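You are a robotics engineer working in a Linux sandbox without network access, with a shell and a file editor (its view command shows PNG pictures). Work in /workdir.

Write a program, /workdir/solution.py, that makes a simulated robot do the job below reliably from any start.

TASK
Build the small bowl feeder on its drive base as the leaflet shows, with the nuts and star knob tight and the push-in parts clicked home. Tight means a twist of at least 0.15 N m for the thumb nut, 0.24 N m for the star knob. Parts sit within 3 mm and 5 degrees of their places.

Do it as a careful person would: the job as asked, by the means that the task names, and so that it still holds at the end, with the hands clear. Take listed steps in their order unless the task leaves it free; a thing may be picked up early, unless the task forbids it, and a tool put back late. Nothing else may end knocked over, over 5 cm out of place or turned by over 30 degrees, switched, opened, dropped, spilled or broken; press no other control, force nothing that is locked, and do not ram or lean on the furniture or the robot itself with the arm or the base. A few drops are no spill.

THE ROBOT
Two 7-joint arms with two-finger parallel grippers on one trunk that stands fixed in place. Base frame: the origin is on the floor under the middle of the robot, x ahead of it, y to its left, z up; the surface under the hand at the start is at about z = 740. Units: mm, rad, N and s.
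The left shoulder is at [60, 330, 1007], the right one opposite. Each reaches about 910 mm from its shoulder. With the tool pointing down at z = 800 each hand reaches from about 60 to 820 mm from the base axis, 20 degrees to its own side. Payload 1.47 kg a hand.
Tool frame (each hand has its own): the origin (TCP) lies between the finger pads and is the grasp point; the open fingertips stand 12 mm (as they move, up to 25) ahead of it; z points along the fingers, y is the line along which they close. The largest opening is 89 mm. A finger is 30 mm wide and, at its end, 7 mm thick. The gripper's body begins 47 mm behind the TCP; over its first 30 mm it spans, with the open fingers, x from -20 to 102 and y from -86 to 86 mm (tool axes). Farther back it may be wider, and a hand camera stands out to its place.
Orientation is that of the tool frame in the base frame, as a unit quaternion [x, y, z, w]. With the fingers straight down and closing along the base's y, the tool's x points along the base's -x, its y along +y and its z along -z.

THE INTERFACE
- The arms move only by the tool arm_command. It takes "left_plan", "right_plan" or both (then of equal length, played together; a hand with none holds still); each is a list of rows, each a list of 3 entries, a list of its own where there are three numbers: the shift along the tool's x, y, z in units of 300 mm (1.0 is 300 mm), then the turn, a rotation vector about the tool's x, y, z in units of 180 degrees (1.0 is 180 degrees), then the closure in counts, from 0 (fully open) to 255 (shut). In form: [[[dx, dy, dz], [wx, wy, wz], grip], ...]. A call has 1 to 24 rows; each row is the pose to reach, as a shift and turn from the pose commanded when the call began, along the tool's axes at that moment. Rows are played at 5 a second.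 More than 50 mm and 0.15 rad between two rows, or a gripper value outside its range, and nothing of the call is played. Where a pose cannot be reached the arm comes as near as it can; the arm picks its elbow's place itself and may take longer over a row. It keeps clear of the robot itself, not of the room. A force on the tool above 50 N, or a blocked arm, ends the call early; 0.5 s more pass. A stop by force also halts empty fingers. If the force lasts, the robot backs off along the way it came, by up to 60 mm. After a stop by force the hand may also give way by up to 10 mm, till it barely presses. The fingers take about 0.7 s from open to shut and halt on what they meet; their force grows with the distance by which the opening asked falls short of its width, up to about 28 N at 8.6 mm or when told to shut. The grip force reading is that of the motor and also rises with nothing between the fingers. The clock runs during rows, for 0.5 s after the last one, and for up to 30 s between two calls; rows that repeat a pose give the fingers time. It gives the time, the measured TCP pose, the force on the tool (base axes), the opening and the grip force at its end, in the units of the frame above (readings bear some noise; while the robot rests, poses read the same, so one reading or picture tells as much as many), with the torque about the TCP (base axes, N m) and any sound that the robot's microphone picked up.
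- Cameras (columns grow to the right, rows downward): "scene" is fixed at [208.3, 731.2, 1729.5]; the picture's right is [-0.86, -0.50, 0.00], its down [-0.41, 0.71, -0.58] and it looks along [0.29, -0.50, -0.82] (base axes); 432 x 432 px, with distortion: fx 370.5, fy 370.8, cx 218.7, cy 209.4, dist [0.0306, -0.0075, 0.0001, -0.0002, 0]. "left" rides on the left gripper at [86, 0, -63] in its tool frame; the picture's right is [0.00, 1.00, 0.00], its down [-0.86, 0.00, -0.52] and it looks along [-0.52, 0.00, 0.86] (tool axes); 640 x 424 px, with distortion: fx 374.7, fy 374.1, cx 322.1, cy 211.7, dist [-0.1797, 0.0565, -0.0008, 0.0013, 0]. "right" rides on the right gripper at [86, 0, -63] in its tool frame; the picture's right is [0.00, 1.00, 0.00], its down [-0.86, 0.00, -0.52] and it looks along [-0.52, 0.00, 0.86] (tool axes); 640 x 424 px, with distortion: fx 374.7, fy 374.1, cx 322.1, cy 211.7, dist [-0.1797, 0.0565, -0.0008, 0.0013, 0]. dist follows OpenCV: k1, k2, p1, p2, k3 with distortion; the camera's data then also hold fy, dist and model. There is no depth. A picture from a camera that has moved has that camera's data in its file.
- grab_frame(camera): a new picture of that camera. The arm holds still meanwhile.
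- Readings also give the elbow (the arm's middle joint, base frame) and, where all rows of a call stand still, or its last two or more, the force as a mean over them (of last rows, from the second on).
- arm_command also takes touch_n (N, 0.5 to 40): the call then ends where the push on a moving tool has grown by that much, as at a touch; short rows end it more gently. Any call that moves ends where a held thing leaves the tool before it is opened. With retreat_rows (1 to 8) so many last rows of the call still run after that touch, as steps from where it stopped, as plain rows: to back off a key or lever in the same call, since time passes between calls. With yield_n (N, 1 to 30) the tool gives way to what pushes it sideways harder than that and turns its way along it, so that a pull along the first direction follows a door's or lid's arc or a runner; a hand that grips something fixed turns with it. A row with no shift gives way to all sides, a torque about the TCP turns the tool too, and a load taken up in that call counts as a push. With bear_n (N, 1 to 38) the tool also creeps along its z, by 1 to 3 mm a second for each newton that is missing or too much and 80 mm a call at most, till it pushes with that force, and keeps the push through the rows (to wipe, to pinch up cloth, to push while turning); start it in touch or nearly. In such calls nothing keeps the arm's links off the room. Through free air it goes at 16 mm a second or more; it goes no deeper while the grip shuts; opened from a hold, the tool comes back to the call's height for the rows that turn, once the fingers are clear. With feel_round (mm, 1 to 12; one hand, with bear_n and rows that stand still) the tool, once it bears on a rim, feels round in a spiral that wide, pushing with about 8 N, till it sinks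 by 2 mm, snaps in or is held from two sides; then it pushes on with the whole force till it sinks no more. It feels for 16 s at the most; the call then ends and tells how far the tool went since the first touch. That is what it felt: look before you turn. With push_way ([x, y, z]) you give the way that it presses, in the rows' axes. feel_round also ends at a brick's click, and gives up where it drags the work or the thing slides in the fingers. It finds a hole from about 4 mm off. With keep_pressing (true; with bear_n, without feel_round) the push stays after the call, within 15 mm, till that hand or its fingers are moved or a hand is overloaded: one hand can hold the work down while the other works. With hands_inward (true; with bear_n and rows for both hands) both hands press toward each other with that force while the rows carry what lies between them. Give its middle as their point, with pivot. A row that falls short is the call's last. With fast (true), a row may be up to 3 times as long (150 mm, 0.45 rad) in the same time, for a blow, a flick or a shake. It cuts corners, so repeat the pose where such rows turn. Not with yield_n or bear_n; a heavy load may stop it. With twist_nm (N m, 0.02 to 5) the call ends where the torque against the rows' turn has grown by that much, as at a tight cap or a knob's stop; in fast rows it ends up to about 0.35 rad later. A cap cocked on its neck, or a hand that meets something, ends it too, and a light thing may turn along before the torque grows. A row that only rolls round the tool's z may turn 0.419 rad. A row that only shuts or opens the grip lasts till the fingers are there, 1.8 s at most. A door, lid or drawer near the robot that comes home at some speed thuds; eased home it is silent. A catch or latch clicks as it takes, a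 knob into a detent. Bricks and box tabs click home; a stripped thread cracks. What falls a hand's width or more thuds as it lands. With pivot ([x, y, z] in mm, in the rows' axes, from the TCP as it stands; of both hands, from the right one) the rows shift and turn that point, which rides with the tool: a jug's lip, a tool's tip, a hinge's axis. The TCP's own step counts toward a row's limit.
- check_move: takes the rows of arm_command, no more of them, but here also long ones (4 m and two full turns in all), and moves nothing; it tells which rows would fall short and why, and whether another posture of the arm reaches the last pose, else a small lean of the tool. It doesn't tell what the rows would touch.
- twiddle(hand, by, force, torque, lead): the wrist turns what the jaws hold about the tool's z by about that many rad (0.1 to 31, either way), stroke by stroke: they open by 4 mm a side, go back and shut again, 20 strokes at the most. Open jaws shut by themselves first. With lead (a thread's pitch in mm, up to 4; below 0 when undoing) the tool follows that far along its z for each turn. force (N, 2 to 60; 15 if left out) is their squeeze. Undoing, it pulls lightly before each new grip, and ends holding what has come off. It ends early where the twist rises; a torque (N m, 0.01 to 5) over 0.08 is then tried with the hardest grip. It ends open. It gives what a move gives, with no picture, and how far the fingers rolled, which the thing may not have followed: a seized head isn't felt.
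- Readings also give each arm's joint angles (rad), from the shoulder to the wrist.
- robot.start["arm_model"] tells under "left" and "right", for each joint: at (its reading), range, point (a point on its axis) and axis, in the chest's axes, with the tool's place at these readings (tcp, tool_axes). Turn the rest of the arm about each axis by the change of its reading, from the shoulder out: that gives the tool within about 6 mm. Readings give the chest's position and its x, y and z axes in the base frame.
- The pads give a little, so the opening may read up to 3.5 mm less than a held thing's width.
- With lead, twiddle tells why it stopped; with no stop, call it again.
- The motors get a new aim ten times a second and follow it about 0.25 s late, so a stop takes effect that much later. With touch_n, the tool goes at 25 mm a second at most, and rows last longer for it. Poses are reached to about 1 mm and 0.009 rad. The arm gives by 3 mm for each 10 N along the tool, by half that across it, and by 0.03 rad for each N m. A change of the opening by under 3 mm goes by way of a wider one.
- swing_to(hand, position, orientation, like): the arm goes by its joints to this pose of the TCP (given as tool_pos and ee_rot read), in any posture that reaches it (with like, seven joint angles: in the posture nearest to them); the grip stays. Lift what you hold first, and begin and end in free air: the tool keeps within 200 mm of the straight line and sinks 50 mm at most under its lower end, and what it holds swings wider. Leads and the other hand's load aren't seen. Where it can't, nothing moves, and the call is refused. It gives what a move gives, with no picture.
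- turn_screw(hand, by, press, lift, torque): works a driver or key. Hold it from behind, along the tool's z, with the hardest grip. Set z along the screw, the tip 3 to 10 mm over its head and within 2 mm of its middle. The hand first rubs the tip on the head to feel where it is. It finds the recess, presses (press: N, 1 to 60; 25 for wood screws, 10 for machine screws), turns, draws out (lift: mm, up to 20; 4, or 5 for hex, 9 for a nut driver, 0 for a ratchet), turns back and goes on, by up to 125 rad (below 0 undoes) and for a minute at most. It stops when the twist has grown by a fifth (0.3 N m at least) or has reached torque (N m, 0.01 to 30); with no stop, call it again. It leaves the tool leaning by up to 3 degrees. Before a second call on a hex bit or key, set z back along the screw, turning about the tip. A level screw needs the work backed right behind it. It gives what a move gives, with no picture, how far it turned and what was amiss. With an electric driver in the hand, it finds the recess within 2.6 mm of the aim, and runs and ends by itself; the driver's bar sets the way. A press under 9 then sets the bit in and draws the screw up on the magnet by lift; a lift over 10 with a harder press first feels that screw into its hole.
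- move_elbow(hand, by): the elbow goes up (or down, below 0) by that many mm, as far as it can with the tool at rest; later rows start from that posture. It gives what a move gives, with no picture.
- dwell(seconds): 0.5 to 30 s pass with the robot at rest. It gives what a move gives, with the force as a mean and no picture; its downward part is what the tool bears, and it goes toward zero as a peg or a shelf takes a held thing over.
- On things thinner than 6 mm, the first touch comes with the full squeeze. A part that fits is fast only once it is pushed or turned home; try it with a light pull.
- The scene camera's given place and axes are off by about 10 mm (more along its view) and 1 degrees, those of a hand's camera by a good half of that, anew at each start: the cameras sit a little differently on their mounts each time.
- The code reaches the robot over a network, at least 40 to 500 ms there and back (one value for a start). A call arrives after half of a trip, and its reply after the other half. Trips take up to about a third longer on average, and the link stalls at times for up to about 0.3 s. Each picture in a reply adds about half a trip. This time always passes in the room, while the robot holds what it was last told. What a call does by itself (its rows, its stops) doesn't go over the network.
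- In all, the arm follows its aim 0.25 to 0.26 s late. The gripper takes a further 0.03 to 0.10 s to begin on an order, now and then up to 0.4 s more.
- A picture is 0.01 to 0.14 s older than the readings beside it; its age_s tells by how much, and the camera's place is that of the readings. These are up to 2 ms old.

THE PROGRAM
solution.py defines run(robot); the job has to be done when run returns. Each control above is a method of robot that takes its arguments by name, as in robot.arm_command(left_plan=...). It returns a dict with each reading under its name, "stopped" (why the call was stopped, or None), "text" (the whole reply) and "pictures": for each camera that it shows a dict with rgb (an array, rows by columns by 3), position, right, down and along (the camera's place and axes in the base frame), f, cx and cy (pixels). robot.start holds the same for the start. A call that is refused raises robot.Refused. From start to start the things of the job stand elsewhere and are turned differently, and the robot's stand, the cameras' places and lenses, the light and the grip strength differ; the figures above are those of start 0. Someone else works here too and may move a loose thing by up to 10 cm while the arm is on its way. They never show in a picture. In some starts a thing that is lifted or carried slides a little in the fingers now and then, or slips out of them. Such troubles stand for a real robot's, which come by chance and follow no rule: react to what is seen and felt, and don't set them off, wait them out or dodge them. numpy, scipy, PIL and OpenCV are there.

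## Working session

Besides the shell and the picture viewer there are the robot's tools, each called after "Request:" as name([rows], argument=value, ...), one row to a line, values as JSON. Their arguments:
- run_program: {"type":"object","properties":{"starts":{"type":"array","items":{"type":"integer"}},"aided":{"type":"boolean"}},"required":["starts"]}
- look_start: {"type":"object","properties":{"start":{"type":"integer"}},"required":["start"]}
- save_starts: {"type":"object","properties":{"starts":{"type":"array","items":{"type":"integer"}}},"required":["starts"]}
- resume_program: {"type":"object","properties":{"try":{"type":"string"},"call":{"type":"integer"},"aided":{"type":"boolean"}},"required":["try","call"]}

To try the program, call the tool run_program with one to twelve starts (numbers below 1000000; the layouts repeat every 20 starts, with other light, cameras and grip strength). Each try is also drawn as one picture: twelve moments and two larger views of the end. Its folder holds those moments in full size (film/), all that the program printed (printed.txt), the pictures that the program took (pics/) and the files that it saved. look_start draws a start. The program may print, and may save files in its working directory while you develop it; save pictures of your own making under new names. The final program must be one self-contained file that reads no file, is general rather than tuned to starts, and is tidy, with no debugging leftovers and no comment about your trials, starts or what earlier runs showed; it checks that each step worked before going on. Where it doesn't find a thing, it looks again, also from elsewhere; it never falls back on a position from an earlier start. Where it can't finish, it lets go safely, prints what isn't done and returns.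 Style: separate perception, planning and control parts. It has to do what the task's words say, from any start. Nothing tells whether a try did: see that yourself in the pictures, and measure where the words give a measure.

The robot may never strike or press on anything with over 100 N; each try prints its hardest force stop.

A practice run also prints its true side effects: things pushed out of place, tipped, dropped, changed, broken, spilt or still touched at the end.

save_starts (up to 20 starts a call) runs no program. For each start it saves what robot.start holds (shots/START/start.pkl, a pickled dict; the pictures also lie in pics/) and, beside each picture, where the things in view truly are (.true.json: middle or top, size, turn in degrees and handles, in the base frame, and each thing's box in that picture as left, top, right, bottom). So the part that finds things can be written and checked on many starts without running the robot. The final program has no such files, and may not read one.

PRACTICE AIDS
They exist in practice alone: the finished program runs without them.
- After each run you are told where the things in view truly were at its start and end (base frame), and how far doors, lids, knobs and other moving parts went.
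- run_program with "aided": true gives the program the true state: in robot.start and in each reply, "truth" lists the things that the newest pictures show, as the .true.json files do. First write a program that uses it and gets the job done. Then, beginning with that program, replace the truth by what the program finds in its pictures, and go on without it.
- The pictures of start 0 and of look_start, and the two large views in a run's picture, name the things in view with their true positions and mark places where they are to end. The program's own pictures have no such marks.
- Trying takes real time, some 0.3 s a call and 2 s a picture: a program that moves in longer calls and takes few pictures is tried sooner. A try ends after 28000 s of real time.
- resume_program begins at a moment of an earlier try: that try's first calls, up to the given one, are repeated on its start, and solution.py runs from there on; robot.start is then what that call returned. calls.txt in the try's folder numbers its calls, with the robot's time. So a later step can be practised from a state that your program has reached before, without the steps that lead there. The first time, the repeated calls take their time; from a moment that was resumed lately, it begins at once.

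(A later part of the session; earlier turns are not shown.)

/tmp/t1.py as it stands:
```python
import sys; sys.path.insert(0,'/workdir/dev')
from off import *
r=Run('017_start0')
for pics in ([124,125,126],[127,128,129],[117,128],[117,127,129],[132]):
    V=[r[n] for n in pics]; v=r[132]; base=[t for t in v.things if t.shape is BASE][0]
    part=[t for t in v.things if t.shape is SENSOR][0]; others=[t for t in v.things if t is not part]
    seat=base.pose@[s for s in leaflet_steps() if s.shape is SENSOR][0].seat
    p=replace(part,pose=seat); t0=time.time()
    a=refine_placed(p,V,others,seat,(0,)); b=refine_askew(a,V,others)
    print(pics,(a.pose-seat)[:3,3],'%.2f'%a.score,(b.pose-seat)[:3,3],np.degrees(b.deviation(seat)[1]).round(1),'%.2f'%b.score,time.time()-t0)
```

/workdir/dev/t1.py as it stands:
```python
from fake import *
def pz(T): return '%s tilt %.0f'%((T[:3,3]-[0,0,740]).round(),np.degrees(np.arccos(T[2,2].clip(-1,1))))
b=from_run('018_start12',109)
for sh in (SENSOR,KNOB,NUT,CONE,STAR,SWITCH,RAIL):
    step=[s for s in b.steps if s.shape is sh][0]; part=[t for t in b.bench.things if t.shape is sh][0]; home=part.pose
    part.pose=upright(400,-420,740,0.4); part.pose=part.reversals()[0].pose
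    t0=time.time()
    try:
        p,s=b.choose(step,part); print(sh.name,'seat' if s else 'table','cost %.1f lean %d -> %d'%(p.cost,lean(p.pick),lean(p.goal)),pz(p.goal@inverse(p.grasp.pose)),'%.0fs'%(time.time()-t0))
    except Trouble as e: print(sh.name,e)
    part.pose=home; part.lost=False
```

```bash
cd /workdir/dev; sed -i "s/018_start12',109/018_start12',110/" t1.py; OMP_NUM_THREADS=1 python t1.py 2>&1 | cut -c1-200
```

```text
rail sensor table cost 36.7 lean 15 -> -60 [ 408. -427.   22.] tilt 105 3s
speed knob table cost 35.3 lean -60 -> 30 [ 412. -405.   17.] tilt 90 3s
thumb nut table cost 39.1 lean 30 -> -45 [ 404. -418.   24.] tilt 105 2s
centre cone table cost 29.1 lean -60 -> 45 [ 393. -495.   39.] tilt 75 4s
star knob table cost 34.0 lean 15 -> -60 [ 408. -426.   25.] tilt 105 6s
Traceback (most recent call last):
  File "/workdir/dev/t1.py", line 9, in <module>
    p,s=b.choose(step,part); print(sh.name,'seat' if s else 'table','cost %.1f lean %d -> %d'%(p.cost,lean(p.pick),lean(p.goal)),pz(p.goal@inverse(p.grasp.pose)),'%.0fs'%(time.time()-t0))
        ~~~~~~~~^^^^^^^^^^^
  File "/workdir/src/85_builder.py", line 121, in choose
    planner, seat = self.planner(part), self.seat(step)
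                                        ~~~~~~~~~^^^^^^
  File "/workdir/src/85_builder.py", line 64, in seat
    real = np.vstack([place(self.parts[under].pose, top) for under, top in zip(step.rests_on, tops)])
                            ~~~~~~~~~~^^^^^^^
KeyError: Step(shape=Shape(name='square post', solids=[<lib.Solid object at 0x7fc77e881350>], key='dark', fold=4, plain=True), seat=array([[   1.,   -0.,    0.,   35.],
       [   0.,    1.,    0., -105.],
       [   0.,    0.,    1.,   12.],
       [   0.,    0.,    0.,    1.]]), entry=31.5, rests_on=(), clicks=False, pitch=0.0, torque=0.0, passage=0.0)
```

Request:
run_program(starts=[32,33,34,35,16,17,18,19,25,29,31,20])

```text
start 32: the program ran to its end; ended at 1757 s after 507 calls; force stops 0; side effects: none; picture: runs/020_start32/film.png
truly, at the start (base frame, mm): magnet coil middle [598.0, 145.0, 768.0], turned 94.0 degrees; leaf spring pack middle [536.0, 80.0, 788.0], turned 84.0 degrees; leaf spring pack middle [485.0, 135.0, 788.0], turned -118.0 degrees; leaf spring pack middle [295.0, 28.0, 788.0], turned 28.0 degrees; armature plate middle [304.0, 253.0, 773.0], turned -24.0 degrees; feeder bowl middle [535.0, 303.0, 767.0], turned -40.0 degrees; centre cone middle [509.0, -555.0, 746.0], turned -133.0 degrees; feed rail middle [480.0, -386.0, 748.0], turned -88.0 degrees; square post middle [565.0, -470.0, 834.0], turned -90.0 degrees; level switch middle [663.0, -460.0, 762.0], turned -81.0 degrees; thumb nut middle [329.0, -181.0, 747.0], turned 132.0 degrees; thumb nut middle [612.0, -176.0, 747.0], turned -138.0 degrees; thumb nut middle [370.0, -403.0, 747.0], turned 80.0 degrees; star knob middle [388.0, -456.0, 755.0], turned -157.0 degrees; rail pillar middle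 [565.0, -350.0, 833.0], turned -90.0 degrees; rail pillar middle [565.0, -410.0, 833.0], turned -90.0 degrees
truly, at the end (base frame, mm): magnet coil middle [480.0, -46.0, 808.0], turned 75.0 degrees; leaf spring pack middle [532.0, -45.0, 828.0], turned -91.0 degrees; leaf spring pack middle [454.0, 0.0, 828.0], turned 29.0 degrees; leaf spring pack middle [453.0, -90.0, 828.0], turned 149.0 degrees; armature plate middle [490.0, -42.0, 889.0], turned -89.0 degrees; feeder bowl middle [477.0, -46.0, 915.0], turned -89.0 degrees; centre cone middle [481.0, -45.0, 904.0], turned -74.0 degrees; feed rail middle [396.0, -164.0, 925.0], turned -90.0 degrees; square post middle [515.0, -150.0, 842.0], turned -90.0 degrees; level switch middle [514.0, -123.0, 932.0], turned -88.0 degrees; star knob middle [480.0, -45.0, 924.0], turned -117.0 degrees; rail pillar middle [389.0, -130.0, 841.0], turned -52.0 degrees; rail pillar middle [389.0, -200.0, 841.0], turned -53.0 degrees; rail sensor middle [387.0, -164.0, 940.0], turned -90.0 degrees; plug-in relay middle [538.0, -215.0, 804.0], turned 90.0 degrees; fuse carrier middle [494.0, -215.0, 799.0], turned 152.0 degrees
1120 feeder bowl: the feeder bowl is not where it was; trying again
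   found [539.9 402.2   0. ] tilt 0 yaw -42 
1757 The feeder is built.
calls 507 pics 97 real 3191 cpu 201

start 33: the program ran to its end; ended at 1799 s after 592 calls; force stops 0; side effects: none; picture: runs/020_start33/film.png
truly, at the start (base frame, mm): magnet coil middle [723.0, 166.0, 768.0], turned 116.0 degrees; leaf spring pack middle [709.0, 83.0, 788.0], turned 108.0 degrees; leaf spring pack middle [351.0, 72.0, 788.0], turned -97.0 degrees; leaf spring pack middle [418.0, -64.0, 788.0], turned -82.0 degrees; armature plate middle [372.0, 206.0, 773.0], turned 62.0 degrees; feeder bowl middle [620.0, 439.0, 767.0], turned -35.0 degrees; centre cone middle [384.0, -374.0, 746.0], turned 13.0 degrees; feed rail middle [577.0, -322.0, 748.0], turned 95.0 degrees; square post middle [665.0, -370.0, 834.0], turned -90.0 degrees; level switch middle [743.0, -156.0, 762.0], turned -142.0 degrees; thumb nut middle [502.0, -207.0, 747.0], turned 93.0 degrees; thumb nut middle [768.0, -247.0, 747.0], turned -147.0 degrees; thumb nut middle [518.0, -515.0, 747.0], turned -108.0 degrees; star knob middle [388.0, -303.0, 755.0], turned 57.0 degrees; rail pillar middle [665.0, -250.0, 833.0], turned -90.0 degrees; rail pillar middle [665.0, -310.0, 833.0], turned -90.0 degrees
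truly, at the end (base frame, mm): leaf spring pack middle [632.0, 55.0, 828.0], turned -90.0 degrees; armature plate middle [572.0, 63.0, 889.0], turned 31.0 degrees; feeder bowl middle [578.0, 56.0, 915.0], turned -89.0 degrees; centre cone middle [581.0, 57.0, 904.0], turned 58.0 degrees; feed rail middle [496.0, -64.0, 925.0], turned -90.0 degrees; square post middle [615.0, -50.0, 842.0], turned -90.0 degrees; level switch middle [616.0, -23.0, 932.0], turned -92.0 degrees; star knob middle [580.0, 56.0, 924.0], turned 60.0 degrees; rail pillar middle [489.0, -30.0, 841.0], turned -56.0 degrees; rail sensor middle [487.0, -64.0, 940.0], turned 90.0 degrees; plug-in relay middle [638.0, -115.0, 804.0], turned 90.0 degrees; fuse carrier middle [594.0, -115.0, 799.0], turned -147.0 degrees; speed knob middle [548.0, -115.0, 795.0], turned 3.0 degrees
1799 The feeder is built.
calls 592 pics 98 real 3307 cpu 220

start 34: the program ran to its end; ended at 1683 s after 553 calls; force stops 0; side effects: none; picture: runs/020_start34/film.png
truly, at the start (base frame, mm): magnet coil middle [657.0, 136.0, 768.0], turned 162.0 degrees; leaf spring pack middle [492.0, 153.0, 788.0], turned 176.0 degrees; leaf spring pack middle [679.0, -24.0, 788.0], turned -82.0 degrees; armature plate middle [361.0, 274.0, 773.0], turned -68.0 degrees; feeder bowl middle [551.0, 359.0, 767.0], turned 105.0 degrees; centre cone middle [519.0, -368.0, 746.0], turned -146.0 degrees; feed rail middle [474.0, -488.0, 748.0], turned -94.0 degrees; square post middle [615.0, -470.0, 834.0], turned -90.0 degrees; level switch middle [761.0, -521.0, 762.0], turned 67.0 degrees; thumb nut middle [388.0, -276.0, 747.0], turned 95.0 degrees; thumb nut middle [376.0, -160.0, 747.0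], turned 165.0 degrees; thumb nut middle [416.0, -527.0, 747.0], turned 63.0 degrees; star knob middle [308.0, -373.0, 755.0], turned -47.0 degrees; rail pillar middle [615.0, -350.0, 833.0], turned -90.0 degrees; rail pillar middle [615.0, -410.0, 833.0], turned -90.0 degrees; rail sensor middle [518.0, -591.0, 755.0], turned -143.0 degrees
truly, at the end (base frame, mm): leaf spring pack middle [504.0, -89.0, 828.0], turned 149.0 degrees; leaf spring pack middle [504.0, 0.0, 828.0], turned 29.0 degrees; armature plate middle [540.0, -40.0, 889.0], turned -90.0 degrees; feeder bowl middle [527.0, -44.0, 915.0], turned -90.0 degrees; centre cone middle [530.0, -44.0, 904.0], turned -114.0 degrees; feed rail middle [446.0, -165.0, 925.0], turned -90.0 degrees; square post middle [565.0, -150.0, 842.0], turned -90.0 degrees; level switch middle [565.0, -123.0, 931.0], turned -90.0 degrees; star knob middle [530.0, -44.0, 924.0], turned -53.0 degrees; rail pillar middle [439.0, -130.0, 841.0], turned -56.0 degrees; rail pillar middle [439.0, -200.0, 841.0], turned -56.0 degrees; rail sensor middle [437.0, -165.0, 940.0], turned -90.0 degrees; plug-in relay middle [588.0, -215.0, 804.0], turned 90.0 degrees; fuse carrier middle [543.0, -215.0, 799.0], turned 22.0 degrees; speed knob middle [498.0, -215.0, 795.0], turned -146.0 degrees
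1683 The feeder is built.
calls 553 pics 96 real 3133 cpu 205

start 35: the program ran to its end; ended at 1697 s after 566 calls; force stops 0; side effects: none; picture: runs/020_start35/film.png
truly, at the start (base frame, mm): magnet coil middle [686.0, 188.0, 768.0], turned -66.0 degrees; leaf spring pack middle [384.0, 242.0, 788.0], turned 82.0 degrees; leaf spring pack middle [639.0, 339.0, 788.0], turned -38.0 degrees; leaf spring pack middle [343.0, 182.0, 788.0], turned 98.0 degrees; armature plate middle [386.0, 359.0, 773.0], turned -173.0 degrees; feeder bowl middle [575.0, 556.0, 767.0], turned -147.0 degrees; centre cone middle [334.0, -23.0, 746.0], turned -176.0 degrees; feed rail middle [809.0, -123.0, 748.0], turned -76.0 degrees; square post middle [615.0, -270.0, 834.0], turned -90.0 degrees; level switch middle [411.0, -241.0, 762.0], turned 151.0 degrees; thumb nut middle [531.0, -121.0, 747.0], turned 146.0 degrees; thumb nut middle [391.0, -91.0, 747.0], turned -101.0 degrees; thumb nut middle [343.0, -155.0, 747.0], turned 111.0 degrees; star knob middle [327.0, -384.0, 755.0], turned 27.0 degrees; rail pillar middle [615.0, -150.0, 833.0], turned -90.0 degrees; rail pillar middle [615.0, -210.0, 833.0], turned -90.0 degrees
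truly, at the end (base frame, mm): leaf spring pack middle [504.0, 200.0, 828.0], turned 29.0 degrees; leaf spring pack middle [504.0, 110.0, 828.0], turned 149.0 degrees; feeder bowl middle [528.0, 156.0, 915.0], turned -90.0 degrees; centre cone middle [531.0, 156.0, 904.0], turned -144.0 degrees; feed rail middle [446.0, 35.0, 925.0], turned -90.0 degrees; square post middle [565.0, 50.0, 842.0], turned -90.0 degrees; level switch middle [565.0, 77.0, 932.0], turned -89.0 degrees; star knob middle [531.0, 155.0, 924.0], turned 59.0 degrees; rail pillar middle [439.0, 70.0, 841.0], turned -58.0 degrees; rail pillar middle [439.0, 0.0, 841.0], turned -59.0 degrees; rail sensor middle [437.0, 35.0, 940.0], turned -90.0 degrees; plug-in relay middle [588.0, -15.0, 804.0], turned -90.0 degrees; fuse carrier middle [543.0, -16.0, 799.0], turned -109.0 degrees
1697 The feeder is built.
calls 566 pics 96 real 3253 cpu 219

start 16: the program ran to its end; ended at 1645 s after 546 calls; force stops 0; side effects: none; picture: runs/020_start16/film.png
truly, at the start (base frame, mm): magnet coil middle [561.0, 162.0, 768.0], turned -58.0 degrees; leaf spring pack middle [421.0, 164.0, 788.0], turned -91.0 degrees; leaf spring pack middle [430.0, 113.0, 788.0], turned 88.0 degrees; leaf spring pack middle [635.0, -1.0, 788.0], turned -41.0 degrees; armature plate middle [321.0, 423.0, 773.0], turned 131.0 degrees; feeder bowl middle [529.0, 393.0, 767.0], turned 93.0 degrees; centre cone middle [317.0, -214.0, 746.0], turned 89.0 degrees; feed rail middle [701.0, -373.0, 748.0], turned -49.0 degrees; square post middle [565.0, -420.0, 834.0], turned -90.0 degrees; level switch middle [391.0, -448.0, 762.0], turned 142.0 degrees; thumb nut middle [505.0, -219.0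, 747.0], turned -86.0 degrees; thumb nut middle [298.0, -443.0, 747.0], turned 109.0 degrees; thumb nut middle [670.0, -173.0, 747.0], turned -5.0 degrees; star knob middle [338.0, -72.0, 755.0], turned -76.0 degrees; rail pillar middle [565.0, -300.0, 833.0], turned -90.0 degrees; rail pillar middle [565.0, -360.0, 833.0], turned -90.0 degrees
truly, at the end (base frame, mm): magnet coil middle [480.0, 6.0, 808.0], turned -68.0 degrees; leaf spring pack middle [454.0, -40.0, 828.0], turned 149.0 degrees; feeder bowl middle [478.0, 6.0, 915.0], turned -90.0 degrees; centre cone middle [480.0, 5.0, 904.0], turned 115.0 degrees; feed rail middle [396.0, -115.0, 925.0], turned -90.0 degrees; square post middle [515.0, -100.0, 842.0], turned -90.0 degrees; star knob middle [480.0, 5.0, 924.0], turned -57.0 degrees; rail pillar middle [389.0, -80.0, 841.0], turned -60.0 degrees; rail pillar middle [389.0, -150.0, 841.0], turned -60.0 degrees; plug-in relay middle [538.0, -165.0, 804.0], turned -90.0 degrees; fuse carrier middle [493.0, -164.0, 799.0], turned -109.0 degrees; speed knob middle [448.0, -165.0, 795.0], turned 132.0 degrees
1645 The feeder is built.
calls 546 pics 93 real 3097 cpu 195

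start 17: the program ran to its end; ended at 1221 s after 249 calls; force stops 0; side effects: none; picture: runs/020_start17/film.png
truly, at the start (base frame, mm): magnet coil middle [433.0, 22.0, 768.0], turned -118.0 degrees; leaf spring pack middle [582.0, 164.0, 788.0], turned -172.0 degrees; leaf spring pack middle [479.0, -57.0, 788.0], turned 66.0 degrees; leaf spring pack middle [676.0, 258.0, 788.0], turned -140.0 degrees; armature plate middle [444.0, 241.0, 773.0], turned 4.0 degrees; feeder bowl middle [643.0, 407.0, 767.0], turned -105.0 degrees; centre cone middle [440.0, -383.0, 746.0], turned 8.0 degrees; feed rail middle [520.0, -502.0, 748.0], turned 1.0 degrees; square post middle [715.0, -420.0, 834.0], turned -90.0 degrees; level switch middle [634.0, -271.0, 762.0], turned -34.0 degrees; thumb nut middle [455.0, -280.0, 747.0], turned 137.0 degrees; thumb nut middle [516.0, -297.0, 747.0], turned 15.0 degrees; thumb nut middle [542.0, -415.0, 747.0], turned 61.0 degrees; star knob middle [423.0, -131.0, 755.0], turned -10.0 degrees; rail pillar middle [715.0, -300.0, 833.0], turned -90.0 degrees; rail pillar middle [715.0, -360.0, 833.0], turned -90.0 degrees
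truly, at the end (base frame, mm): magnet coil middle [433.0, 22.0, 768.0], turned -118.0 degrees; leaf spring pack middle [582.0, 164.0, 788.0], turned -172.0 degrees; leaf spring pack middle [479.0, -57.0, 788.0], turned 66.0 degrees; leaf spring pack middle [676.0, 258.0, 788.0], turned -140.0 degrees; armature plate middle [444.0, 241.0, 773.0], turned 4.0 degrees; feeder bowl middle [643.0, 407.0, 767.0], turned -105.0 degrees; centre cone middle [440.0, -383.0, 746.0], turned 8.0 degrees; feed rail middle [520.0, -502.0, 748.0], turned 1.0 degrees; square post middle [715.0, -420.0, 834.0], turned -90.0 degrees; level switch middle [634.0, -271.0, 762.0], turned -34.0 degrees; thumb nut middle [455.0, -280.0, 747.0], turned 137.0 degrees; thumb nut middle [516.0, -297.0, 747.0], turned 15.0 degrees; thumb nut middle [542.0, -415.0, 747.0], turned 61.0 degrees; star knob middle [423.0, -131.0, 755.0], turned -10.0 degrees; rail pillar middle [715.0, -300.0, 833.0], turned -90.0 degrees; rail pillar middle [715.0, -360.0, 833.0], turned -90.0 degrees
238 relay: there is no way to grip it; trying again
   found [ 876.4 -360.6   -0. ] tilt 0 yaw 110 
293 relay: there is no way to grip it; trying again
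   found [ 876.5 -360.5   -0. ] tilt 0 yaw 110 
352 relay: there is no way to grip it; trying again
   found [ 876.6 -360.4    0. ] tilt 0 yaw 110 
434 relay: there is no way to grip it; trying again
   found [ 876.7 -360.5    0. ] tilt 0 yaw 110 
520 relay: there is no way to grip it; trying again
   found [ 876.7 -360.4    0. ] tilt 0 yaw 110 
576 relay: there is no way to grip it; trying again
   found [ 876.7 -360.6   -0. ] tilt 0 yaw 110 
664 relay: there is no way to grip it; trying again
   found [ 876.7 -360.4    0. ] tilt 0 yaw 110 
750 relay: there is no way to grip it; trying again
   found [ 876.7 -360.4    0. ] tilt 0 yaw 110 
809 relay: there is no way to grip it; trying again
   found [ 876.8 -360.4    0. ] tilt 0 yaw 110 
896 relay: there is no way to grip it; trying again
   found [ 876.6 -360.3   -0. ] tilt 0 yaw 110 
954 relay: there is no way to grip it; trying again
   found [ 876.7 -360.4    0. ] tilt 0 yaw 110 
1039 relay: there is no way to grip it; trying again
   found [ 876.7 -360.4    0. ] tilt 0 yaw 109 
1098 relay: there is no way to grip it; trying again
   found [ 876.8 -360.4    0. ] tilt 0 yaw 110 
1186 relay: there is no way to grip it; trying again
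1186 Stopping: the relay could not be fitted.
1221 Not fitted: relay, magnet coil, spring pack, spring pack, spring pack, armature plate, thumb nut, thumb nut, thumb nut, feeder bowl, centre cone, star knob, rail pillar, rail pillar, feed rail, rail sensor, square post, level switch.
calls 249 pics 77 real 2630 cpu 998

start 18: the program ran to its end; ended at 1918 s after 727 calls; force stops 0; side effects: none; picture: runs/020_start18/film.png
truly, at the start (base frame, mm): magnet coil middle [715.0, 19.0, 768.0], turned -164.0 degrees; leaf spring pack middle [398.0, 147.0, 788.0], turned -75.0 degrees; leaf spring pack middle [405.0, 68.0, 788.0], turned -88.0 degrees; leaf spring pack middle [642.0, 324.0, 788.0], turned -116.0 degrees; armature plate middle [427.0, 317.0, 773.0], turned -48.0 degrees; feeder bowl middle [630.0, 473.0, 767.0], turned 167.0 degrees; centre cone middle [380.0, -149.0, 746.0], turned 107.0 degrees; feed rail middle [776.0, -355.0, 748.0], turned -113.0 degrees; square post middle [665.0, -320.0, 834.0], turned -90.0 degrees; level switch middle [756.0, -101.0, 762.0], turned 139.0 degrees; thumb nut middle [415.0, 15.0, 747.0], turned 97.0 degrees; thumb nut middle [497.0, -176.0, 747.0], turned 137.0 degrees; thumb nut middle [435.0, -54.0, 747.0], turned 32.0 degrees; star knob middle [414.0, -458.0, 755.0], turned 157.0 degrees; rail pillar middle [665.0, -200.0, 833.0], turned -90.0 degrees; rail pillar middle [665.0, -260.0, 833.0], turned -90.0 degrees
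truly, at the end (base frame, mm): feeder bowl middle [578.0, 106.0, 915.0], turned -90.0 degrees; centre cone middle [580.0, 106.0, 904.0], turned 140.0 degrees; feed rail middle [496.0, -15.0, 925.0], turned -90.0 degrees; square post middle [615.0, 0.0, 842.0], turned -90.0 degrees; level switch middle [616.0, 27.0, 932.0], turned -91.0 degrees; star knob middle [580.0, 106.0, 924.0], turned -179.0 degrees; rail pillar middle [489.0, 20.0, 841.0], turned -59.0 degrees; rail pillar middle [489.0, -50.0, 841.0], turned -60.0 degrees; rail sensor middle [487.0, -15.0, 940.0], turned 90.0 degrees; plug-in relay middle [638.0, -65.0, 804.0], turned 90.0 degrees; fuse carrier middle [594.0, -65.0, 799.0], turned -12.0 degrees
1181 feeder bowl: the feeder bowl did not find its seat; setting it down
1273 feeder bowl: the feeder bowl did not find its seat; setting it down
1918 The feeder is built.
calls 727 pics 105 real 3620 cpu 233

start 19: the program ran to its end; ended at 1692 s after 539 calls; force stops 0; side effects: none; picture: runs/020_start19/film.png
truly, at the start (base frame, mm): magnet coil middle [666.0, 19.0, 768.0], turned -136.0 degrees; leaf spring pack middle [394.0, 134.0, 788.0], turned 154.0 degrees; leaf spring pack middle [319.0, 154.0, 788.0], turned -114.0 degrees; leaf spring pack middle [596.0, 126.0, 788.0], turned 163.0 degrees; armature plate middle [359.0, 262.0, 773.0], turned -164.0 degrees; feeder bowl middle [595.0, 367.0, 767.0], turned 45.0 degrees; centre cone middle [623.0, -487.0, 746.0], turned 42.0 degrees; feed rail middle [440.0, -389.0, 748.0], turned 72.0 degrees; square post middle [615.0, -420.0, 834.0], turned -90.0 degrees; level switch middle [358.0, 30.0, 762.0], turned 3.0 degrees; thumb nut middle [511.0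, -588.0, 747.0], turned 39.0 degrees; thumb nut middle [701.0, -418.0, 747.0], turned -155.0 degrees; thumb nut middle [460.0, -270.0, 747.0], turned -163.0 degrees; star knob middle [403.0, -234.0, 755.0], turned 169.0 degrees; rail pillar middle [615.0, -300.0, 833.0], turned -90.0 degrees; rail pillar middle [615.0, -360.0, 833.0], turned -90.0 degrees
truly, at the end (base frame, mm): magnet coil middle [530.0, 5.0, 808.0], turned -143.0 degrees; leaf spring pack middle [505.0, 50.0, 828.0], turned 30.0 degrees; leaf spring pack middle [582.0, 5.0, 828.0], turned -90.0 degrees; armature plate middle [528.0, -5.0, 889.0], turned 150.0 degrees; feeder bowl middle [527.0, 6.0, 915.0], turned -90.0 degrees; centre cone middle [530.0, 5.0, 904.0], turned 86.0 degrees; feed rail middle [446.0, -115.0, 925.0], turned -90.0 degrees; level switch middle [565.0, -74.0, 932.0], turned -90.0 degrees; star knob middle [529.0, 5.0, 924.0], turned -178.0 degrees; rail pillar middle [439.0, -80.0, 841.0], turned -53.0 degrees; rail pillar middle [439.0, -150.0, 841.0], turned -69.0 degrees; rail sensor middle [437.0, -115.0, 940.0], turned 90.0 degrees; plug-in relay middle [588.0, -165.0, 804.0], turned -90.0 degrees; fuse carrier middle [543.0, -165.0, 799.0], turned -132.0 degrees; speed knob middle [498.0, -165.0, 795.0], turned -98.0 degrees
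1692 The feeder is built.
calls 539 pics 95 real 3139 cpu 203

start 25: the program ran to its end; ended at 1693 s after 569 calls; force stops 0; side effects: none; picture: runs/020_start25/film.png
truly, at the start (base frame, mm): magnet coil middle [459.0, 240.0, 768.0], turned 173.0 degrees; leaf spring pack middle [633.0, 165.0, 788.0], turned -168.0 degrees; leaf spring pack middle [249.0, 302.0, 788.0], turned 57.0 degrees; leaf spring pack middle [298.0, 194.0, 788.0], turned 5.0 degrees; armature plate middle [351.0, 516.0, 773.0], turned 5.0 degrees; feeder bowl middle [544.0, 447.0, 767.0], turned -117.0 degrees; centre cone middle [285.0, -56.0, 746.0], turned -147.0 degrees; feed rail middle [776.0, -137.0, 748.0], turned 85.0 degrees; square post middle [565.0, -320.0, 834.0], turned -90.0 degrees; level switch middle [338.0, -287.0, 762.0], turned -86.0 degrees; thumb nut middle [480.0, -222.0, 747.0], turned -96.0 degrees; thumb nut middle [400.0, -442.0, 747.0], turned 11.0 degrees; thumb nut middle [265.0, -239.0, 747.0], turned 133.0 degrees; star knob middle [311.0, -456.0, 755.0], turned 46.0 degrees; rail pillar middle [565.0, -200.0, 833.0], turned -90.0 degrees; rail pillar middle [565.0, -260.0, 833.0], turned -90.0 degrees
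truly, at the end (base frame, mm): magnet coil middle [481.0, 105.0, 808.0], turned 166.0 degrees; leaf spring pack middle [453.0, 60.0, 828.0], turned 149.0 degrees; leaf spring pack middle [455.0, 150.0, 828.0], turned 30.0 degrees; feeder bowl middle [477.0, 105.0, 915.0], turned -90.0 degrees; centre cone middle [479.0, 105.0, 904.0], turned -153.0 degrees; feed rail middle [396.0, -14.0, 925.0], turned -90.0 degrees; square post middle [515.0, 0.0, 842.0], turned -90.0 degrees; level switch middle [515.0, 27.0, 932.0], turned -90.0 degrees; star knob middle [479.0, 105.0, 924.0], turned 59.0 degrees; rail pillar middle [389.0, 20.0, 841.0], turned -54.0 degrees; rail pillar middle [389.0, -50.0, 841.0], turned -54.0 degrees; rail sensor middle [387.0, -14.0, 940.0], turned -90.0 degrees; plug-in relay middle [538.0, -65.0, 804.0], turned -90.0 degrees; fuse carrier middle [494.0, -65.0, 799.0], turned 146.0 degrees; speed knob middle [448.0, -65.0, 795.0], turned 79.0 degrees
1692 The feeder is built.
calls 569 pics 93 real 3214 cpu 200

start 29: the program ran to its end; ended at 1943 s after 581 calls; force stops 0; side effects: none; picture: runs/020_start29/film.png
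truly, at the start (base frame, mm): magnet coil middle [524.0, 149.0, 768.0], turned -31.0 degrees; leaf spring pack middle [349.0, 149.0, 788.0], turned 173.0 degrees; leaf spring pack middle [324.0, 3.0, 788.0], turned 80.0 degrees; leaf spring pack middle [427.0, 88.0, 788.0], turned 170.0 degrees; armature plate middle [338.0, 328.0, 773.0], turned 60.0 degrees; feeder bowl middle [551.0, 370.0, 767.0], turned 173.0 degrees; centre cone middle [627.0, -271.0, 746.0], turned -122.0 degrees; feed rail middle [382.0, -488.0, 748.0], turned 162.0 degrees; square post middle [565.0, -470.0, 834.0], turned -90.0 degrees; level switch middle [414.0, -306.0, 762.0], turned -57.0 degrees; thumb nut middle [697.0, -377.0, 747.0], turned -2.0 degrees; thumb nut middle [328.0, -571.0, 747.0], turned 148.0 degrees; thumb nut middle [600.0, -392.0, 747.0], turned 77.0 degrees; star knob middle [283.0, -270.0, 755.0], turned 62.0 degrees; rail pillar middle [565.0, -350.0, 833.0], turned -90.0 degrees; rail pillar middle [565.0, -410.0, 833.0], turned -90.0 degrees
truly, at the end (base frame, mm): magnet coil middle [480.0, -45.0, 808.0], turned -49.0 degrees; leaf spring pack middle [454.0, -90.0, 828.0], turned 149.0 degrees; leaf spring pack middle [455.0, 0.0, 828.0], turned 29.0 degrees; leaf spring pack middle [532.0, -45.0, 828.0], turned -90.0 degrees; armature plate middle [472.0, -39.0, 889.0], turned 31.0 degrees; feeder bowl middle [477.0, -46.0, 915.0], turned -89.0 degrees; centre cone middle [481.0, -45.0, 904.0], turned -94.0 degrees; feed rail middle [396.0, -165.0, 925.0], turned -90.0 degrees; square post middle [515.0, -150.0, 842.0], turned -90.0 degrees; level switch middle [514.0, -123.0, 932.0], turned -88.0 degrees; star knob middle [480.0, -45.0, 924.0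], turned 63.0 degrees; rail pillar middle [389.0, -130.0, 841.0], turned -55.0 degrees; rail pillar middle [389.0, -200.0, 841.0], turned -55.0 degrees; rail sensor middle [387.0, -165.0, 940.0], turned 90.0 degrees; plug-in relay middle [538.0, -215.0, 804.0], turned 90.0 degrees; fuse carrier middle [493.0, -214.0, 799.0], turned -57.0 degrees
233 fuse: the fingers shut to 0 mm, which does not fit the fuse; trying again
240 fuse: the fuse is not where it was; trying again
   found [ 467.5 -324.3    0. ] tilt 0 yaw 0 
1942 The feeder is built.
calls 581 pics 98 real 3341 cpu 226

start 31: the program ran to its end; ended at 1905 s after 682 calls; force stops 0; side effects: none; picture: runs/020_start31/film.png
truly, at the start (base frame, mm): magnet coil middle [634.0, 238.0, 768.0], turned 32.0 degrees; leaf spring pack middle [380.0, 233.0, 788.0], turned 3.0 degrees; leaf spring pack middle [265.0, 115.0, 788.0], turned -153.0 degrees; leaf spring pack middle [563.0, 229.0, 788.0], turned -106.0 degrees; armature plate middle [318.0, 399.0, 773.0], turned -43.0 degrees; feeder bowl middle [531.0, 443.0, 767.0], turned 137.0 degrees; centre cone middle [687.0, -291.0, 746.0], turned -116.0 degrees; feed rail middle [473.0, -450.0, 748.0], turned -85.0 degrees; square post middle [565.0, -320.0, 834.0], turned -90.0 degrees; level switch middle [652.0, 1.0, 762.0], turned 32.0 degrees; thumb nut middle [446.0, -116.0, 747.0], turned 101.0 degrees; thumb nut middle [349.0, -278.0, 747.0], turned 130.0 degrees; thumb nut middle [647.0, -428.0, 747.0], turned 124.0 degrees; star knob middle [459.0, -306.0, 755.0], turned -101.0 degrees; rail pillar middle [565.0, -200.0, 833.0], turned -90.0 degrees; rail pillar middle [565.0, -260.0, 833.0], turned -90.0 degrees
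truly, at the end (base frame, mm): magnet coil middle [480.0, 105.0, 808.0], turned 17.0 degrees; leaf spring pack middle [454.0, 150.0, 828.0], turned 29.0 degrees; leaf spring pack middle [454.0, 60.0, 828.0], turned 149.0 degrees; feeder bowl middle [478.0, 105.0, 915.0], turned -90.0 degrees; centre cone middle [481.0, 105.0, 904.0], turned -65.0 degrees; feed rail middle [396.0, -15.0, 925.0], turned -90.0 degrees; square post middle [515.0, 0.0, 842.0], turned -90.0 degrees; level switch middle [515.0, 27.0, 932.0], turned -89.0 degrees; star knob middle [480.0, 104.0, 924.0], turned -59.0 degrees; rail pillar middle [389.0, 20.0, 841.0], turned -51.0 degrees; rail pillar middle [389.0, -50.0, 841.0], turned -54.0 degrees; rail sensor middle [387.0, -15.0, 940.0], turned 90.0 degrees; plug-in relay middle [538.0, -65.0, 804.0], turned -90.0 degrees; fuse carrier middle [493.0, -64.0, 799.0], turned -70.0 degrees; speed knob middle [448.0, -65.0, 795.0], turned 100.0 degrees
888 thumb nut: the thumb nut slipped out of the fingers; trying again
   found [ 666.2 -353.9    0. ] tilt 0 yaw 0 
1636 square post: the square post slipped out of the fingers; trying again
   found [ 564.6 -321.1    4.7] tilt 7 yaw -90 
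1905 The feeder is built.
calls 682 pics 114 real 3535 cpu 252

start 20: the program ran to its end; ended at 4089 s after 1074 calls; force stops 0; side effects: none; picture: runs/020_start20/film.png
truly, at the start (base frame, mm): magnet coil middle [709.0, 15.0, 768.0], turned -93.0 degrees; leaf spring pack middle [354.0, -2.0, 788.0], turned 6.0 degrees; leaf spring pack middle [633.0, 300.0, 788.0], turned 56.0 degrees; leaf spring pack middle [340.0, 341.0, 788.0], turned -75.0 degrees; armature plate middle [313.0, 169.0, 773.0], turned 36.0 degrees; feeder bowl middle [526.0, 537.0, 767.0], turned 133.0 degrees; centre cone middle [488.0, -96.0, 746.0], turned 180.0 degrees; feed rail middle [573.0, -373.0, 748.0], turned -173.0 degrees; square post middle [615.0, -270.0, 834.0], turned -90.0 degrees; level switch middle [351.0, -368.0, 762.0], turned 97.0 degrees; thumb nut middle [664.0, 102.0, 747.0], turned -98.0 degrees; thumb nut middle [453.0, -406.0, 747.0], turned -87.0 degrees; thumb nut middle [549.0, -109.0, 747.0], turned 70.0 degrees; star knob middle [773.0, -124.0, 755.0], turned 33.0 degrees; rail pillar middle [615.0, -150.0, 833.0], turned -90.0 degrees; rail pillar middle [615.0, -210.0, 833.0], turned -90.0 degrees
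truly, at the end (base frame, mm): magnet coil middle [530.0, 155.0, 808.0], turned -80.0 degrees; leaf spring pack middle [504.0, 110.0, 828.0], turned 150.0 degrees; leaf spring pack middle [582.0, 155.0, 828.0], turned -91.0 degrees; leaf spring pack middle [504.0, 201.0, 828.0], turned 29.0 degrees; armature plate middle [522.0, 162.0, 889.0], turned 30.0 degrees; feeder bowl middle [526.0, 537.0, 767.0], turned 133.0 degrees; centre cone middle [488.0, -96.0, 746.0], turned 180.0 degrees; feed rail middle [573.0, -373.0, 748.0], turned -173.0 degrees; square post middle [615.0, -270.0, 834.0], turned -90.0 degrees; level switch middle [351.0, -368.0, 762.0], turned 97.0 degrees; thumb nut middle [582.0, 148.0, 871.0], turned -113.0 degrees; thumb nut middle [453.0, -406.0, 747.0], turned -87.0 degrees; thumb nut middle [510.0, 204.0, 871.0], turned 117.0 degrees; star knob middle [773.0, -124.0, 755.0], turned 33.0 degrees; rail pillar middle [615.0, -150.0, 833.0], turned -90.0 degrees; rail pillar middle [615.0, -210.0, 833.0], turned -90.0 degrees
   found [624. 226.   0.] tilt 0 yaw 0 LOST
   found [404.2 -71.6  16. ] tilt 168 yaw 171 
1845 thumb nut: the thumb nut is not where it was; trying again
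   found [ 614.7 -298.8    7.9] tilt 165 yaw 95 
1903 thumb nut: there is no way to grip it; trying again
   found [ 616.5 -120.1   10.5] tilt 163 yaw -50 
1969 thumb nut: there is no way to grip it; trying again
   found [ 614.2 -300.1    9.9] tilt 142 yaw 121 
2151 thumb nut: there is no way to grip it; trying again
   found [ 615.1 -120.4   11.7] tilt 156 yaw 2 
2216 thumb nut: there is no way to grip it; trying again
   found [ 613.2 -300.1   10. ] tilt 145 yaw 133 
2398 thumb nut: there is no way to grip it; trying again
   found [ 615.4 -120.5    8.9] tilt 158 yaw 178 
2464 thumb nut: there is no way to grip it; trying again
   found [ 614.1 -300.    10.2] tilt 146 yaw 134 
   found [404.2 -71.6  16. ] tilt 168 yaw 171 LOST
3160 thumb nut: there is no way to grip it; trying again
   found [ 615.7 -120.5    9.2] tilt 159 yaw -57 
3231 thumb nut: there is no way to grip it; trying again
   found [ 615.9 -299.7    6.9] tilt 145 yaw -65 
3536 thumb nut: there is no way to grip it; trying again
   found [ 614.2 -300.6    6.9] tilt 153 yaw 127 
3603 thumb nut: there is no way to grip it; trying again
   found [ 614.4 -299.2    7.3] tilt 171 yaw 120 
3821 thumb nut: there is no way to grip it; trying again
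   found [ 615.2 -119.7   10. ] tilt 158 yaw 1 
3888 thumb nut: there is no way to grip it; trying again
   found [ 614.5 -298.8    8.2] tilt 163 yaw 122 
4075 thumb nut: there is no way to grip it; trying again
4075 Stopping: the thumb nut could not be fitted.
4089 Not fitted: thumb nut, feeder bowl, centre cone, star knob, rail pillar, rail pillar, feed rail, rail sensor, square post, level switch.
calls 1074 pics 320 real 6190 cpu 1628
```

```bash
cd /workdir && head -1 runs/020_start20/trace.txt | cut -c1-500; grep -n "thumb nut" runs/020_start20/trace.txt | head -40 | cut -c1-150; for d in runs/020_*; do head -1 $d/trace.txt | cut -c45-400; done
```

```text
  68   210 survey [ 264. -304.  984.  756.] base 0.38 leaflet 0.72 bowl 0.70 coil 0.68 plate 0.65 rack 0.46 cone 0.72 pack 0.60 pack 0.59 pack 0.53 knob 0.79 nut 0.78 nut 0.69 fuse 0.64 sensor 0.62 knob 0.59 relay 0.59 nut 0.36 post 1.00 pillar 1.00 pillar 1.00 switch 1.00 LOST rail 1.00 LOST [530.  155.2  -0. ] tilt 0 yaw 0
186: 445  1412 pick thumb nut [664.4 102.3   0. ] tilt 0 yaw -3 left cost 0.0 grip 0.0 lean 0 -> 0 to [582.2 148.5 124. ] tilt 0 yaw 135
187: 447  1418   confirm thumb nut pic 120 [-0.5  0.3  0. ] 0.67
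196: 459  1438     seated thumb nut pic 122 [ 0.1  0.  -0. ] 0.71 294
206: 471  1602     seated thumb nut pic 123 [-0.4  0.1 -0. ] 0.72 290
213: 471  1602 ## thumb nut: fitted
214: 471  1602 pick thumb nut [ 549.5 -109.4   -0. ] tilt 0 yaw 9 left cost 1.0 grip 0.0 lean 0 -> 0 to [510.2 204.5 124. ] tilt 0 yaw -105
215: 473  1607   confirm thumb nut pic 124 [-0.2 -0.3 -0. ] 0.51
223: 489  1635     seated thumb nut pic 126 [ 0.1 -0.  -0. ] 0.83 293
232: 501  1804     seated thumb nut pic 127 [-0.6 -0.3 -0. ] 0.76 290
238: 501  1804 ## thumb nut: fitted
239: 501  1804 pick thumb nut [ 618.7 -299.1    0. ] tilt 0 yaw 1 right cost 6.6 grip 3.8 lean 15 -> 15 to [498.  113.6 124. ] tilt 0 yaw 120
240: 505  1845 ## thumb nut: the thumb nut is not where it was; trying again
241: 505  1845   relocate thumb nut pic 129 [ 618.7 -299.1    0. ] tilt 0 yaw 1
243: 514  1864     identify thumb nut [553.1 -33.   -0. ] tilt 0 yaw 0 0.17
244: 514  1864     identify thumb nut [587.6 -33.2   0. ] tilt 0 yaw 0 0.20
245: 514  1864     identify thumb nut [ 617.6 -125.4    0. ] tilt 0 yaw 0 0.37
246: 514  1864     identify thumb nut [ 613.6 -300.6    8.7] tilt 154 yaw -121 0.51
247: 514  1864     identify thumb nut [554.6 -33.4   0. ] tilt 0 yaw -0 0.17
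248: 524  1903     identify thumb nut [ 614.7 -298.8    7.9] tilt 165 yaw 95 0.51
249: 524  1903   relocated thumb nut [ 614.7 -298.8    7.9] tilt 165 yaw 95 pic 134 
250: 524  1903 ## thumb nut: there is no way to grip it; trying again
251: 524  1903   relocate thumb nut pic 135 [ 614.7 -298.8    7.9] tilt 165 yaw 95
253: 531  1930     identify thumb nut [584.1 -32.7   0. ] tilt 0 yaw 0 0.19
254: 531  1930     identify thumb nut [534.8 -32.8   0. ] tilt 0 yaw 0 0.15
255: 531  1930     identify thumb nut [ 613.4 -123.1   -0. ] tilt 0 yaw -0 0.33
256: 531  1930     identify thumb nut [547.4 -32.9   0. ] tilt 0 yaw -0 0.16
257: 531  1930     identify thumb nut [ 613.8 -299.6    5.7] tilt 168 yaw 106 0.55
258: 540  1969     identify thumb nut [ 616.5 -120.1   10.5] tilt 163 yaw -50 0.47
259: 540  1969   relocated thumb nut [ 616.5 -120.1   10.5] tilt 163 yaw -50 pic 140 
260: 540  1969 ## thumb nut: there is no way to grip it; trying again
261: 540  1969   relocate thumb nut pic 141 [ 616.5 -120.1   10.5] tilt 163 yaw -50
263: 549  1998     identify thumb nut [570.3  35.8   0. ] tilt 0 yaw -0 0.45
264: 549  1998     identify thumb nut [596.  -28.3  36.5] tilt 84 yaw -179 0.57
265: 549  1998     identify thumb nut [553.7  23.8  -0. ] tilt 0 yaw -0 0.36
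266: 549  1998     identify thumb nut [543.9 -20.7  50.4] tilt 133 yaw 81 0.49
267: 549  1998     identify thumb nut [512.2 -39.3  -0. ] tilt 0 yaw -0 0.33
269: 555  2026     identify thumb nut [588.3  32.9  -0. ] tilt 0 yaw 0 0.43
270: 555  2026     identify thumb nut [594.8 -28.3  37.2] tilt 84 yaw -179 0.59
271: 555  2026     identify thumb nut [549.2  47.2   0. ] tilt 0 yaw -0 0.30
272: 555  2026     identify thumb nut [545.3 -17.6  48.7] tilt 130 yaw -121 0.53
base 0.38 leaflet 0.89 coil 0.71 plate 0.71 bowl 0.59 rack 0.56 cone 0.79 rail 0.73 pack 0.64 pack 0.60 pack 0.60 switch 0.52 knob 0.82 nut 0.77 fuse 0.75 nut 0.73 relay 0.66 nut 0.64 sensor 0.64 knob 0.60 post 1.00 pillar 1.00 pillar 1.00 [480.    5.2  -0. ] tilt 0 yaw 0
base 0.36 leaflet 0.94 plate 0.63 bowl 0.63 coil 0.54 rack 0.44 cone 0.74 rail 0.64 pack 0.53 pack 0.52 switch 0.50 pack 0.48 knob 0.74 nut 0.73 nut 0.70 fuse 0.66 nut 0.63 sensor 0.61 knob 0.50 relay 0.47 post 1.00 pillar 1.00 pillar 1.00 [629.9   5.1  -0. ] tilt 0 yaw 0
base 0.32 leaflet 0.75 plate 0.65 coil 0.64 bowl 0.64 rack 0.49 cone 0.74 rail 0.66 switch 0.55 pack 0.55 pack 0.50 pack 0.48 knob 0.82 nut 0.73 nut 0.71 nut 0.66 fuse 0.65 sensor 0.63 relay 0.57 knob 0.39 post 1.00 pillar 1.00 pillar 1.00 [580.  105.2   0. ] tilt 0 yaw 0
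base 0.41 leaflet 0.89 bowl 0.67 coil 0.61 plate 0.61 rack 0.48 rail 0.72 cone 0.70 pack 0.54 switch 0.52 pack 0.52 pack 0.47 knob 0.78 nut 0.71 nut 0.70 nut 0.68 fuse 0.66 relay 0.62 sensor 0.61 knob 0.51 post 1.00 pillar 1.00 pillar 1.00 [530.1   5.2   0. ] tilt 0 yaw 0
base 0.38 leaflet 0.72 bowl 0.70 coil 0.68 plate 0.65 rack 0.46 cone 0.72 pack 0.60 pack 0.59 pack 0.53 knob 0.79 nut 0.78 nut 0.69 fuse 0.64 sensor 0.62 knob 0.59 relay 0.59 nut 0.36 post 1.00 pillar 1.00 pillar 1.00 switch 1.00 LOST rail 1.00 LOST [530.  155.2  -0. ] tilt 0 yaw 0
base 0.46 leaflet 0.91 plate 0.69 bowl 0.67 coil 0.67 rack 0.61 cone 0.81 rail 0.73 switch 0.65 pack 0.57 pack 0.54 pack 0.50 knob 0.81 fuse 0.72 nut 0.72 nut 0.71 nut 0.69 sensor 0.66 relay 0.61 knob 0.56 post 1.00 pillar 1.00 pillar 1.00 [480.1 105.3  -0. ] tilt 0 yaw -0
base 0.37 leaflet 0.92 bowl 0.67 plate 0.66 coil 0.65 rack 0.59 cone 0.75 rail 0.70 pack 0.60 pack 0.58 switch 0.55 pack 0.55 knob 0.82 nut 0.75 nut 0.73 fuse 0.67 nut 0.65 sensor 0.61 relay 0.61 knob 0.54 post 1.00 pillar 1.00 pillar 1.00 [480.1 -44.8   0. ] tilt 0 yaw -0
base 0.42 leaflet 0.96 plate 0.67 coil 0.66 bowl 0.66 rack 0.56 rail 0.77 cone 0.74 pack 0.58 pack 0.57 switch 0.53 pack 0.49 knob 0.83 nut 0.82 nut 0.78 nut 0.76 fuse 0.70 sensor 0.69 knob 0.63 relay 0.55 post 1.00 pillar 1.00 pillar 1.00 [480.1 105.2   0. ] tilt 0 yaw 0
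base 0.46 leaflet 0.84 plate 0.65 coil 0.64 rack 0.62 bowl 0.55 rail 0.79 cone 0.72 pack 0.60 pack 0.58 switch 0.58 pack 0.49 knob 0.80 nut 0.79 fuse 0.74 nut 0.71 nut 0.65 sensor 0.64 knob 0.62 relay 0.62 post 1.00 pillar 1.00 pillar 1.00 [479.9 -44.9  -0. ] tilt 0 yaw 0
base 0.46 leaflet 0.79 coil 0.67 bowl 0.63 plate 0.63 rack 0.54 rail 0.73 cone 0.73 pack 0.59 pack 0.56 switch 0.56 pack 0.49 knob 0.80 nut 0.75 nut 0.73 nut 0.72 fuse 0.64 relay 0.63 knob 0.59 sensor 0.58 post 1.00 pillar 1.00 pillar 1.00 [580.   55.1  -0. ] tilt 0 yaw 0
base 0.45 leaflet 0.94 bowl 0.71 plate 0.71 coil 0.70 rack 0.59 rail 0.79 cone 0.79 pack 0.60 pack 0.56 switch 0.55 pack 0.55 knob 0.78 nut 0.75 fuse 0.73 nut 0.72 nut 0.62 relay 0.61 sensor 0.60 knob 0.52 post 1.00 pillar 1.00 pillar 1.00 [529.9 -44.8  -0. ] tilt 0 yaw 0
base 0.33 leaflet 1.00 bowl 0.66 plate 0.65 coil 0.61 rack 0.47 cone 0.75 rail 0.63 pack 0.62 pack 0.59 pack 0.55 switch 0.48 knob 0.80 nut 0.71 nut 0.71 fuse 0.65 nut 0.64 sensor 0.61 relay 0.60 knob 0.49 post 1.00 pillar 1.00 pillar 1.00 [529.8 155.   -0. ] tilt 0 yaw 0
```

```bash
cd /workdir && awk '/pick feeder bowl/{f=1} /feeder bowl: fitted/{f=0} f' runs/020_start18/trace.txt | grep -vE "identify|check|feel 5" | cut -c1-170 | head -80
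```

```text
 325  1088 pick feeder bowl [629.6 470.4  -0. ] tilt 0 yaw 167 left cost 0.5 grip 0.0 lean 0 -> 0 to [579.9 105.6 148. ] tilt 0 yaw -89
 328  1098   confirm feeder bowl pic 59 [-1.8 -1.  -0. ] 0.18
 331  1104   gripped 5.4
 334  1111   held pic 60 [-2.8  0.8  0.6] [-1.6 -2.4  0.3] 0.37 2346
 334  1111     seated armature plate pic 60 [-0.2 -0.2  0. ] 0.29 90
 335  1115     feel 3 [-1.3  0.2 36.1] F [0.6, 0.8, -5.3] w 5.5 
 339  1122     feel 3 [-0.2 -0.3 10. ] F [-0.3, -0.1, -4.7] w 5.5 
 344  1127     feel 3 [ 1.4 -0.6  9.3] F [-0.3, -0.2, -4.0] w 5.5 
 349  1132     feel 3 [1.2 0.6 9.9] F [-0.8, 0.5, -4.1] w 5.5 
 352  1136     feel 3 [-0.4  1.2  9.5] F [0.0, 0.3, -4.4] w 5.5 
 357  1141     feel 3 [-0.5 -0.8  9.2] F [-0.5, 0.3, -4.0] w 5.5 
 362  1146     feel 3 [ 0.3 -1.2  9.6] F [0.3, 0.6, -5.5] w 5.5 
 367  1152     feel 3 [ 2.5 -0.6 10. ] F [-0.6, 1.3, -4.6] w 5.5 
 370  1155     feel 3 [0.8 1.4 9.6] F [0.0, 0.2, -4.7] w 5.5 
 375  1160     feel 3 [-0.5  2.7  9.8] F [-0.9, 0.5, -4.9] w 5.5 
 380  1166     feel 3 [-2.1  1.   9.3] F [-0.1, 0.4, -4.7] w 5.5 
 385  1171     feel 3 [-1.1 -0.9  9.9] F [-1.2, -1.2, -3.1] w 5.5 
 389  1175     feel 3 [-0.1 -2.4  9.6] F [-0.1, -0.2, -4.0] w 5.5 
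 394  1180     feel 3 [ 2.  -2.7 10. ] F [0.8, 0.8, -4.9] w 5.5 
 395  1181 ## feeder bowl: the feeder bowl did not find its seat; setting it down
 397  1189   held pic 61 [-0. -0.  0.] [ 0.  0. -0.] 0.40 2386
 401  1195   set down [571.5 414.6   0. ] tilt 0 yaw -91 0.46 
 401  1195 pick feeder bowl [571.5 414.6   0. ] tilt 0 yaw -91 left cost 2.1 grip 0.0 lean 0 -> 0 to [579.9 105.6 148. ] tilt 0 yaw -89
 403  1197   confirm feeder bowl pic 63 [-0.5 -0.1 -0. ] 0.18
 405  1203   gripped 5.8
 407  1208   held pic 64 [-3.1  0.9  0.9] [-1.6 -2.4 -2.1] 0.38 2399
 407  1208     seated armature plate pic 64 [ 1.2 -0.2 -0. ] 0.28 78
 408  1212     feel 3 [ 0.4  0.7 36.6] F [-0.3, 0.5, -4.7] w 5.8 
 411  1218     feel 3 [-0.1 -0.4  9.3] F [0.7, 1.1, -4.0] w 5.8 
 416  1223     feel 3 [1.1 0.1 9.9] F [-0.2, 0.0, -4.7] w 5.8 
 421  1228     feel 3 [0.3 0.2 9.4] F [-1.4, -0.3, -4.1] w 5.8 
 426  1233     feel 3 [-0.7  0.   9.9] F [-0.4, 0.2, -4.9] w 5.8 
 431  1238     feel 3 [-0.5 -0.7 10.3] F [-0.6, -0.8, -4.6] w 5.8 
 434  1242     feel 3 [ 0.5 -2.   9.8] F [0.0, -0.2, -4.0] w 5.8 
 439  1247     feel 3 [ 2.4 -0.7  9.6] F [0.7, 0.2, -4.5] w 5.8 
 444  1253     feel 3 [1.3 1.9 9.7] F [0.6, -0.2, -4.1] w 5.8 
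 449  1258     feel 3 [-1.   1.8  9.6] F [0.4, 0.2, -4.2] w 5.8 
 453  1262     feel 3 [-1.9  0.7  8. ] F [-0.9, -0.1, -5.0] w 5.8 
 456  1265     feel 3 [-2.1 -1.8  9.3] F [-0.1, 0.2, -4.9] w 5.8 
 460  1269     feel 3 [-0.8 -2.7 10.2] F [0.3, -0.1, -4.5] w 5.8 
 463  1273     feel 3 [ 1.6 -2.8  9.5] F [0.1, 0.4, -2.6] w 5.8 
 464  1273 ## feeder bowl: the feeder bowl did not find its seat; setting it down
 466  1280   held pic 65 [-0.  0.  0.] [0. 0. 0.] 0.38 2353
 470  1287   set down [570.7 414.9  -0. ] tilt 0 yaw -88 0.46 
 470  1287 pick feeder bowl [570.7 414.9  -0. ] tilt 0 yaw -88 left cost 4.1 grip 0.0 lean 0 -> 0 to [579.9 105.6 148. ] tilt 0 yaw -89
 472  1290   confirm feeder bowl pic 67 [ 0.1 -0.1 -0. ] 0.23
 475  1297   gripped 5.8
 477  1302   held pic 68 [-1.5  0.9  0.8] [-1.5 -2.1 -1.5] 0.38 2368
 477  1302     seated armature plate pic 68 [-0.2 -0.1  0. ] 0.30 78
 478  1306     feel 3 [-0.7 -0.3 36.4] F [-0.6, -0.5, -4.8] w 5.8 
 482  1312     feel 3 [-0.2 -0.5  9.6] F [-0.3, -0.4, -4.4] w 5.8 
 487  1318     feel 3 [ 0.2 -0.6  9.1] F [-0.7, -0.2, -3.6] w 5.8 
 492  1323     feel 3 [ 0.7  1.  10.1] F [0.1, 0.3, -4.9] w 5.8 
 495  1326     feel 3 [-1.   0.6  9.5] F [-0.4, 0.0, -4.0] w 5.8 
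 500  1331     feel 3 [-0.6 -0.5  9.8] F [-0.5, -0.1, -4.2] w 5.8 
 505  1337     feel 3 [ 0.8 -0.2  9. ] F [-1.0, -0.3, -3.4] w 5.8 
 509  1341     feel 3 [ 2.9 -0.6  9.8] F [-0.7, 0.8, -3.1] w 5.8 
 514  1346     feel 3 [2.3 1.  9.7] F [-0.6, 0.1, -4.6] w 5.8 
 518  1351     feel 3 [-0.8  1.6  9.6] F [-0.2, 0.7, -3.9] w 5.8 
 523  1356     feel 3 [-2.3  0.7  9.5] F [-0.2, -0.1, -4.7] w 5.8 
 528  1362     feel 3 [-2.2 -0.7  0.9] F [0.2, 0.0, -4.6] w 5.8 
 529  1363     feel 8 [-2.1 -1.2 -1. ] F [-0.3, 0.7, 3.1] w 5.8 
 533  1368     seated feeder bowl pic 69 [-1.6 -0.1 -0. ] 0.42 3159
 533  1368     placed pic 69 1 [-1.6 -0.1  0. ] (-0.3) 0.42
 533  1368     seated armature plate pic 69 [-1.6 -0.5  0. ] 0.71 106
 533  1368   inspect [-0.3 -1.7  0. ] angle 0.5  (np.True_, np.True_, np.True_) 
```

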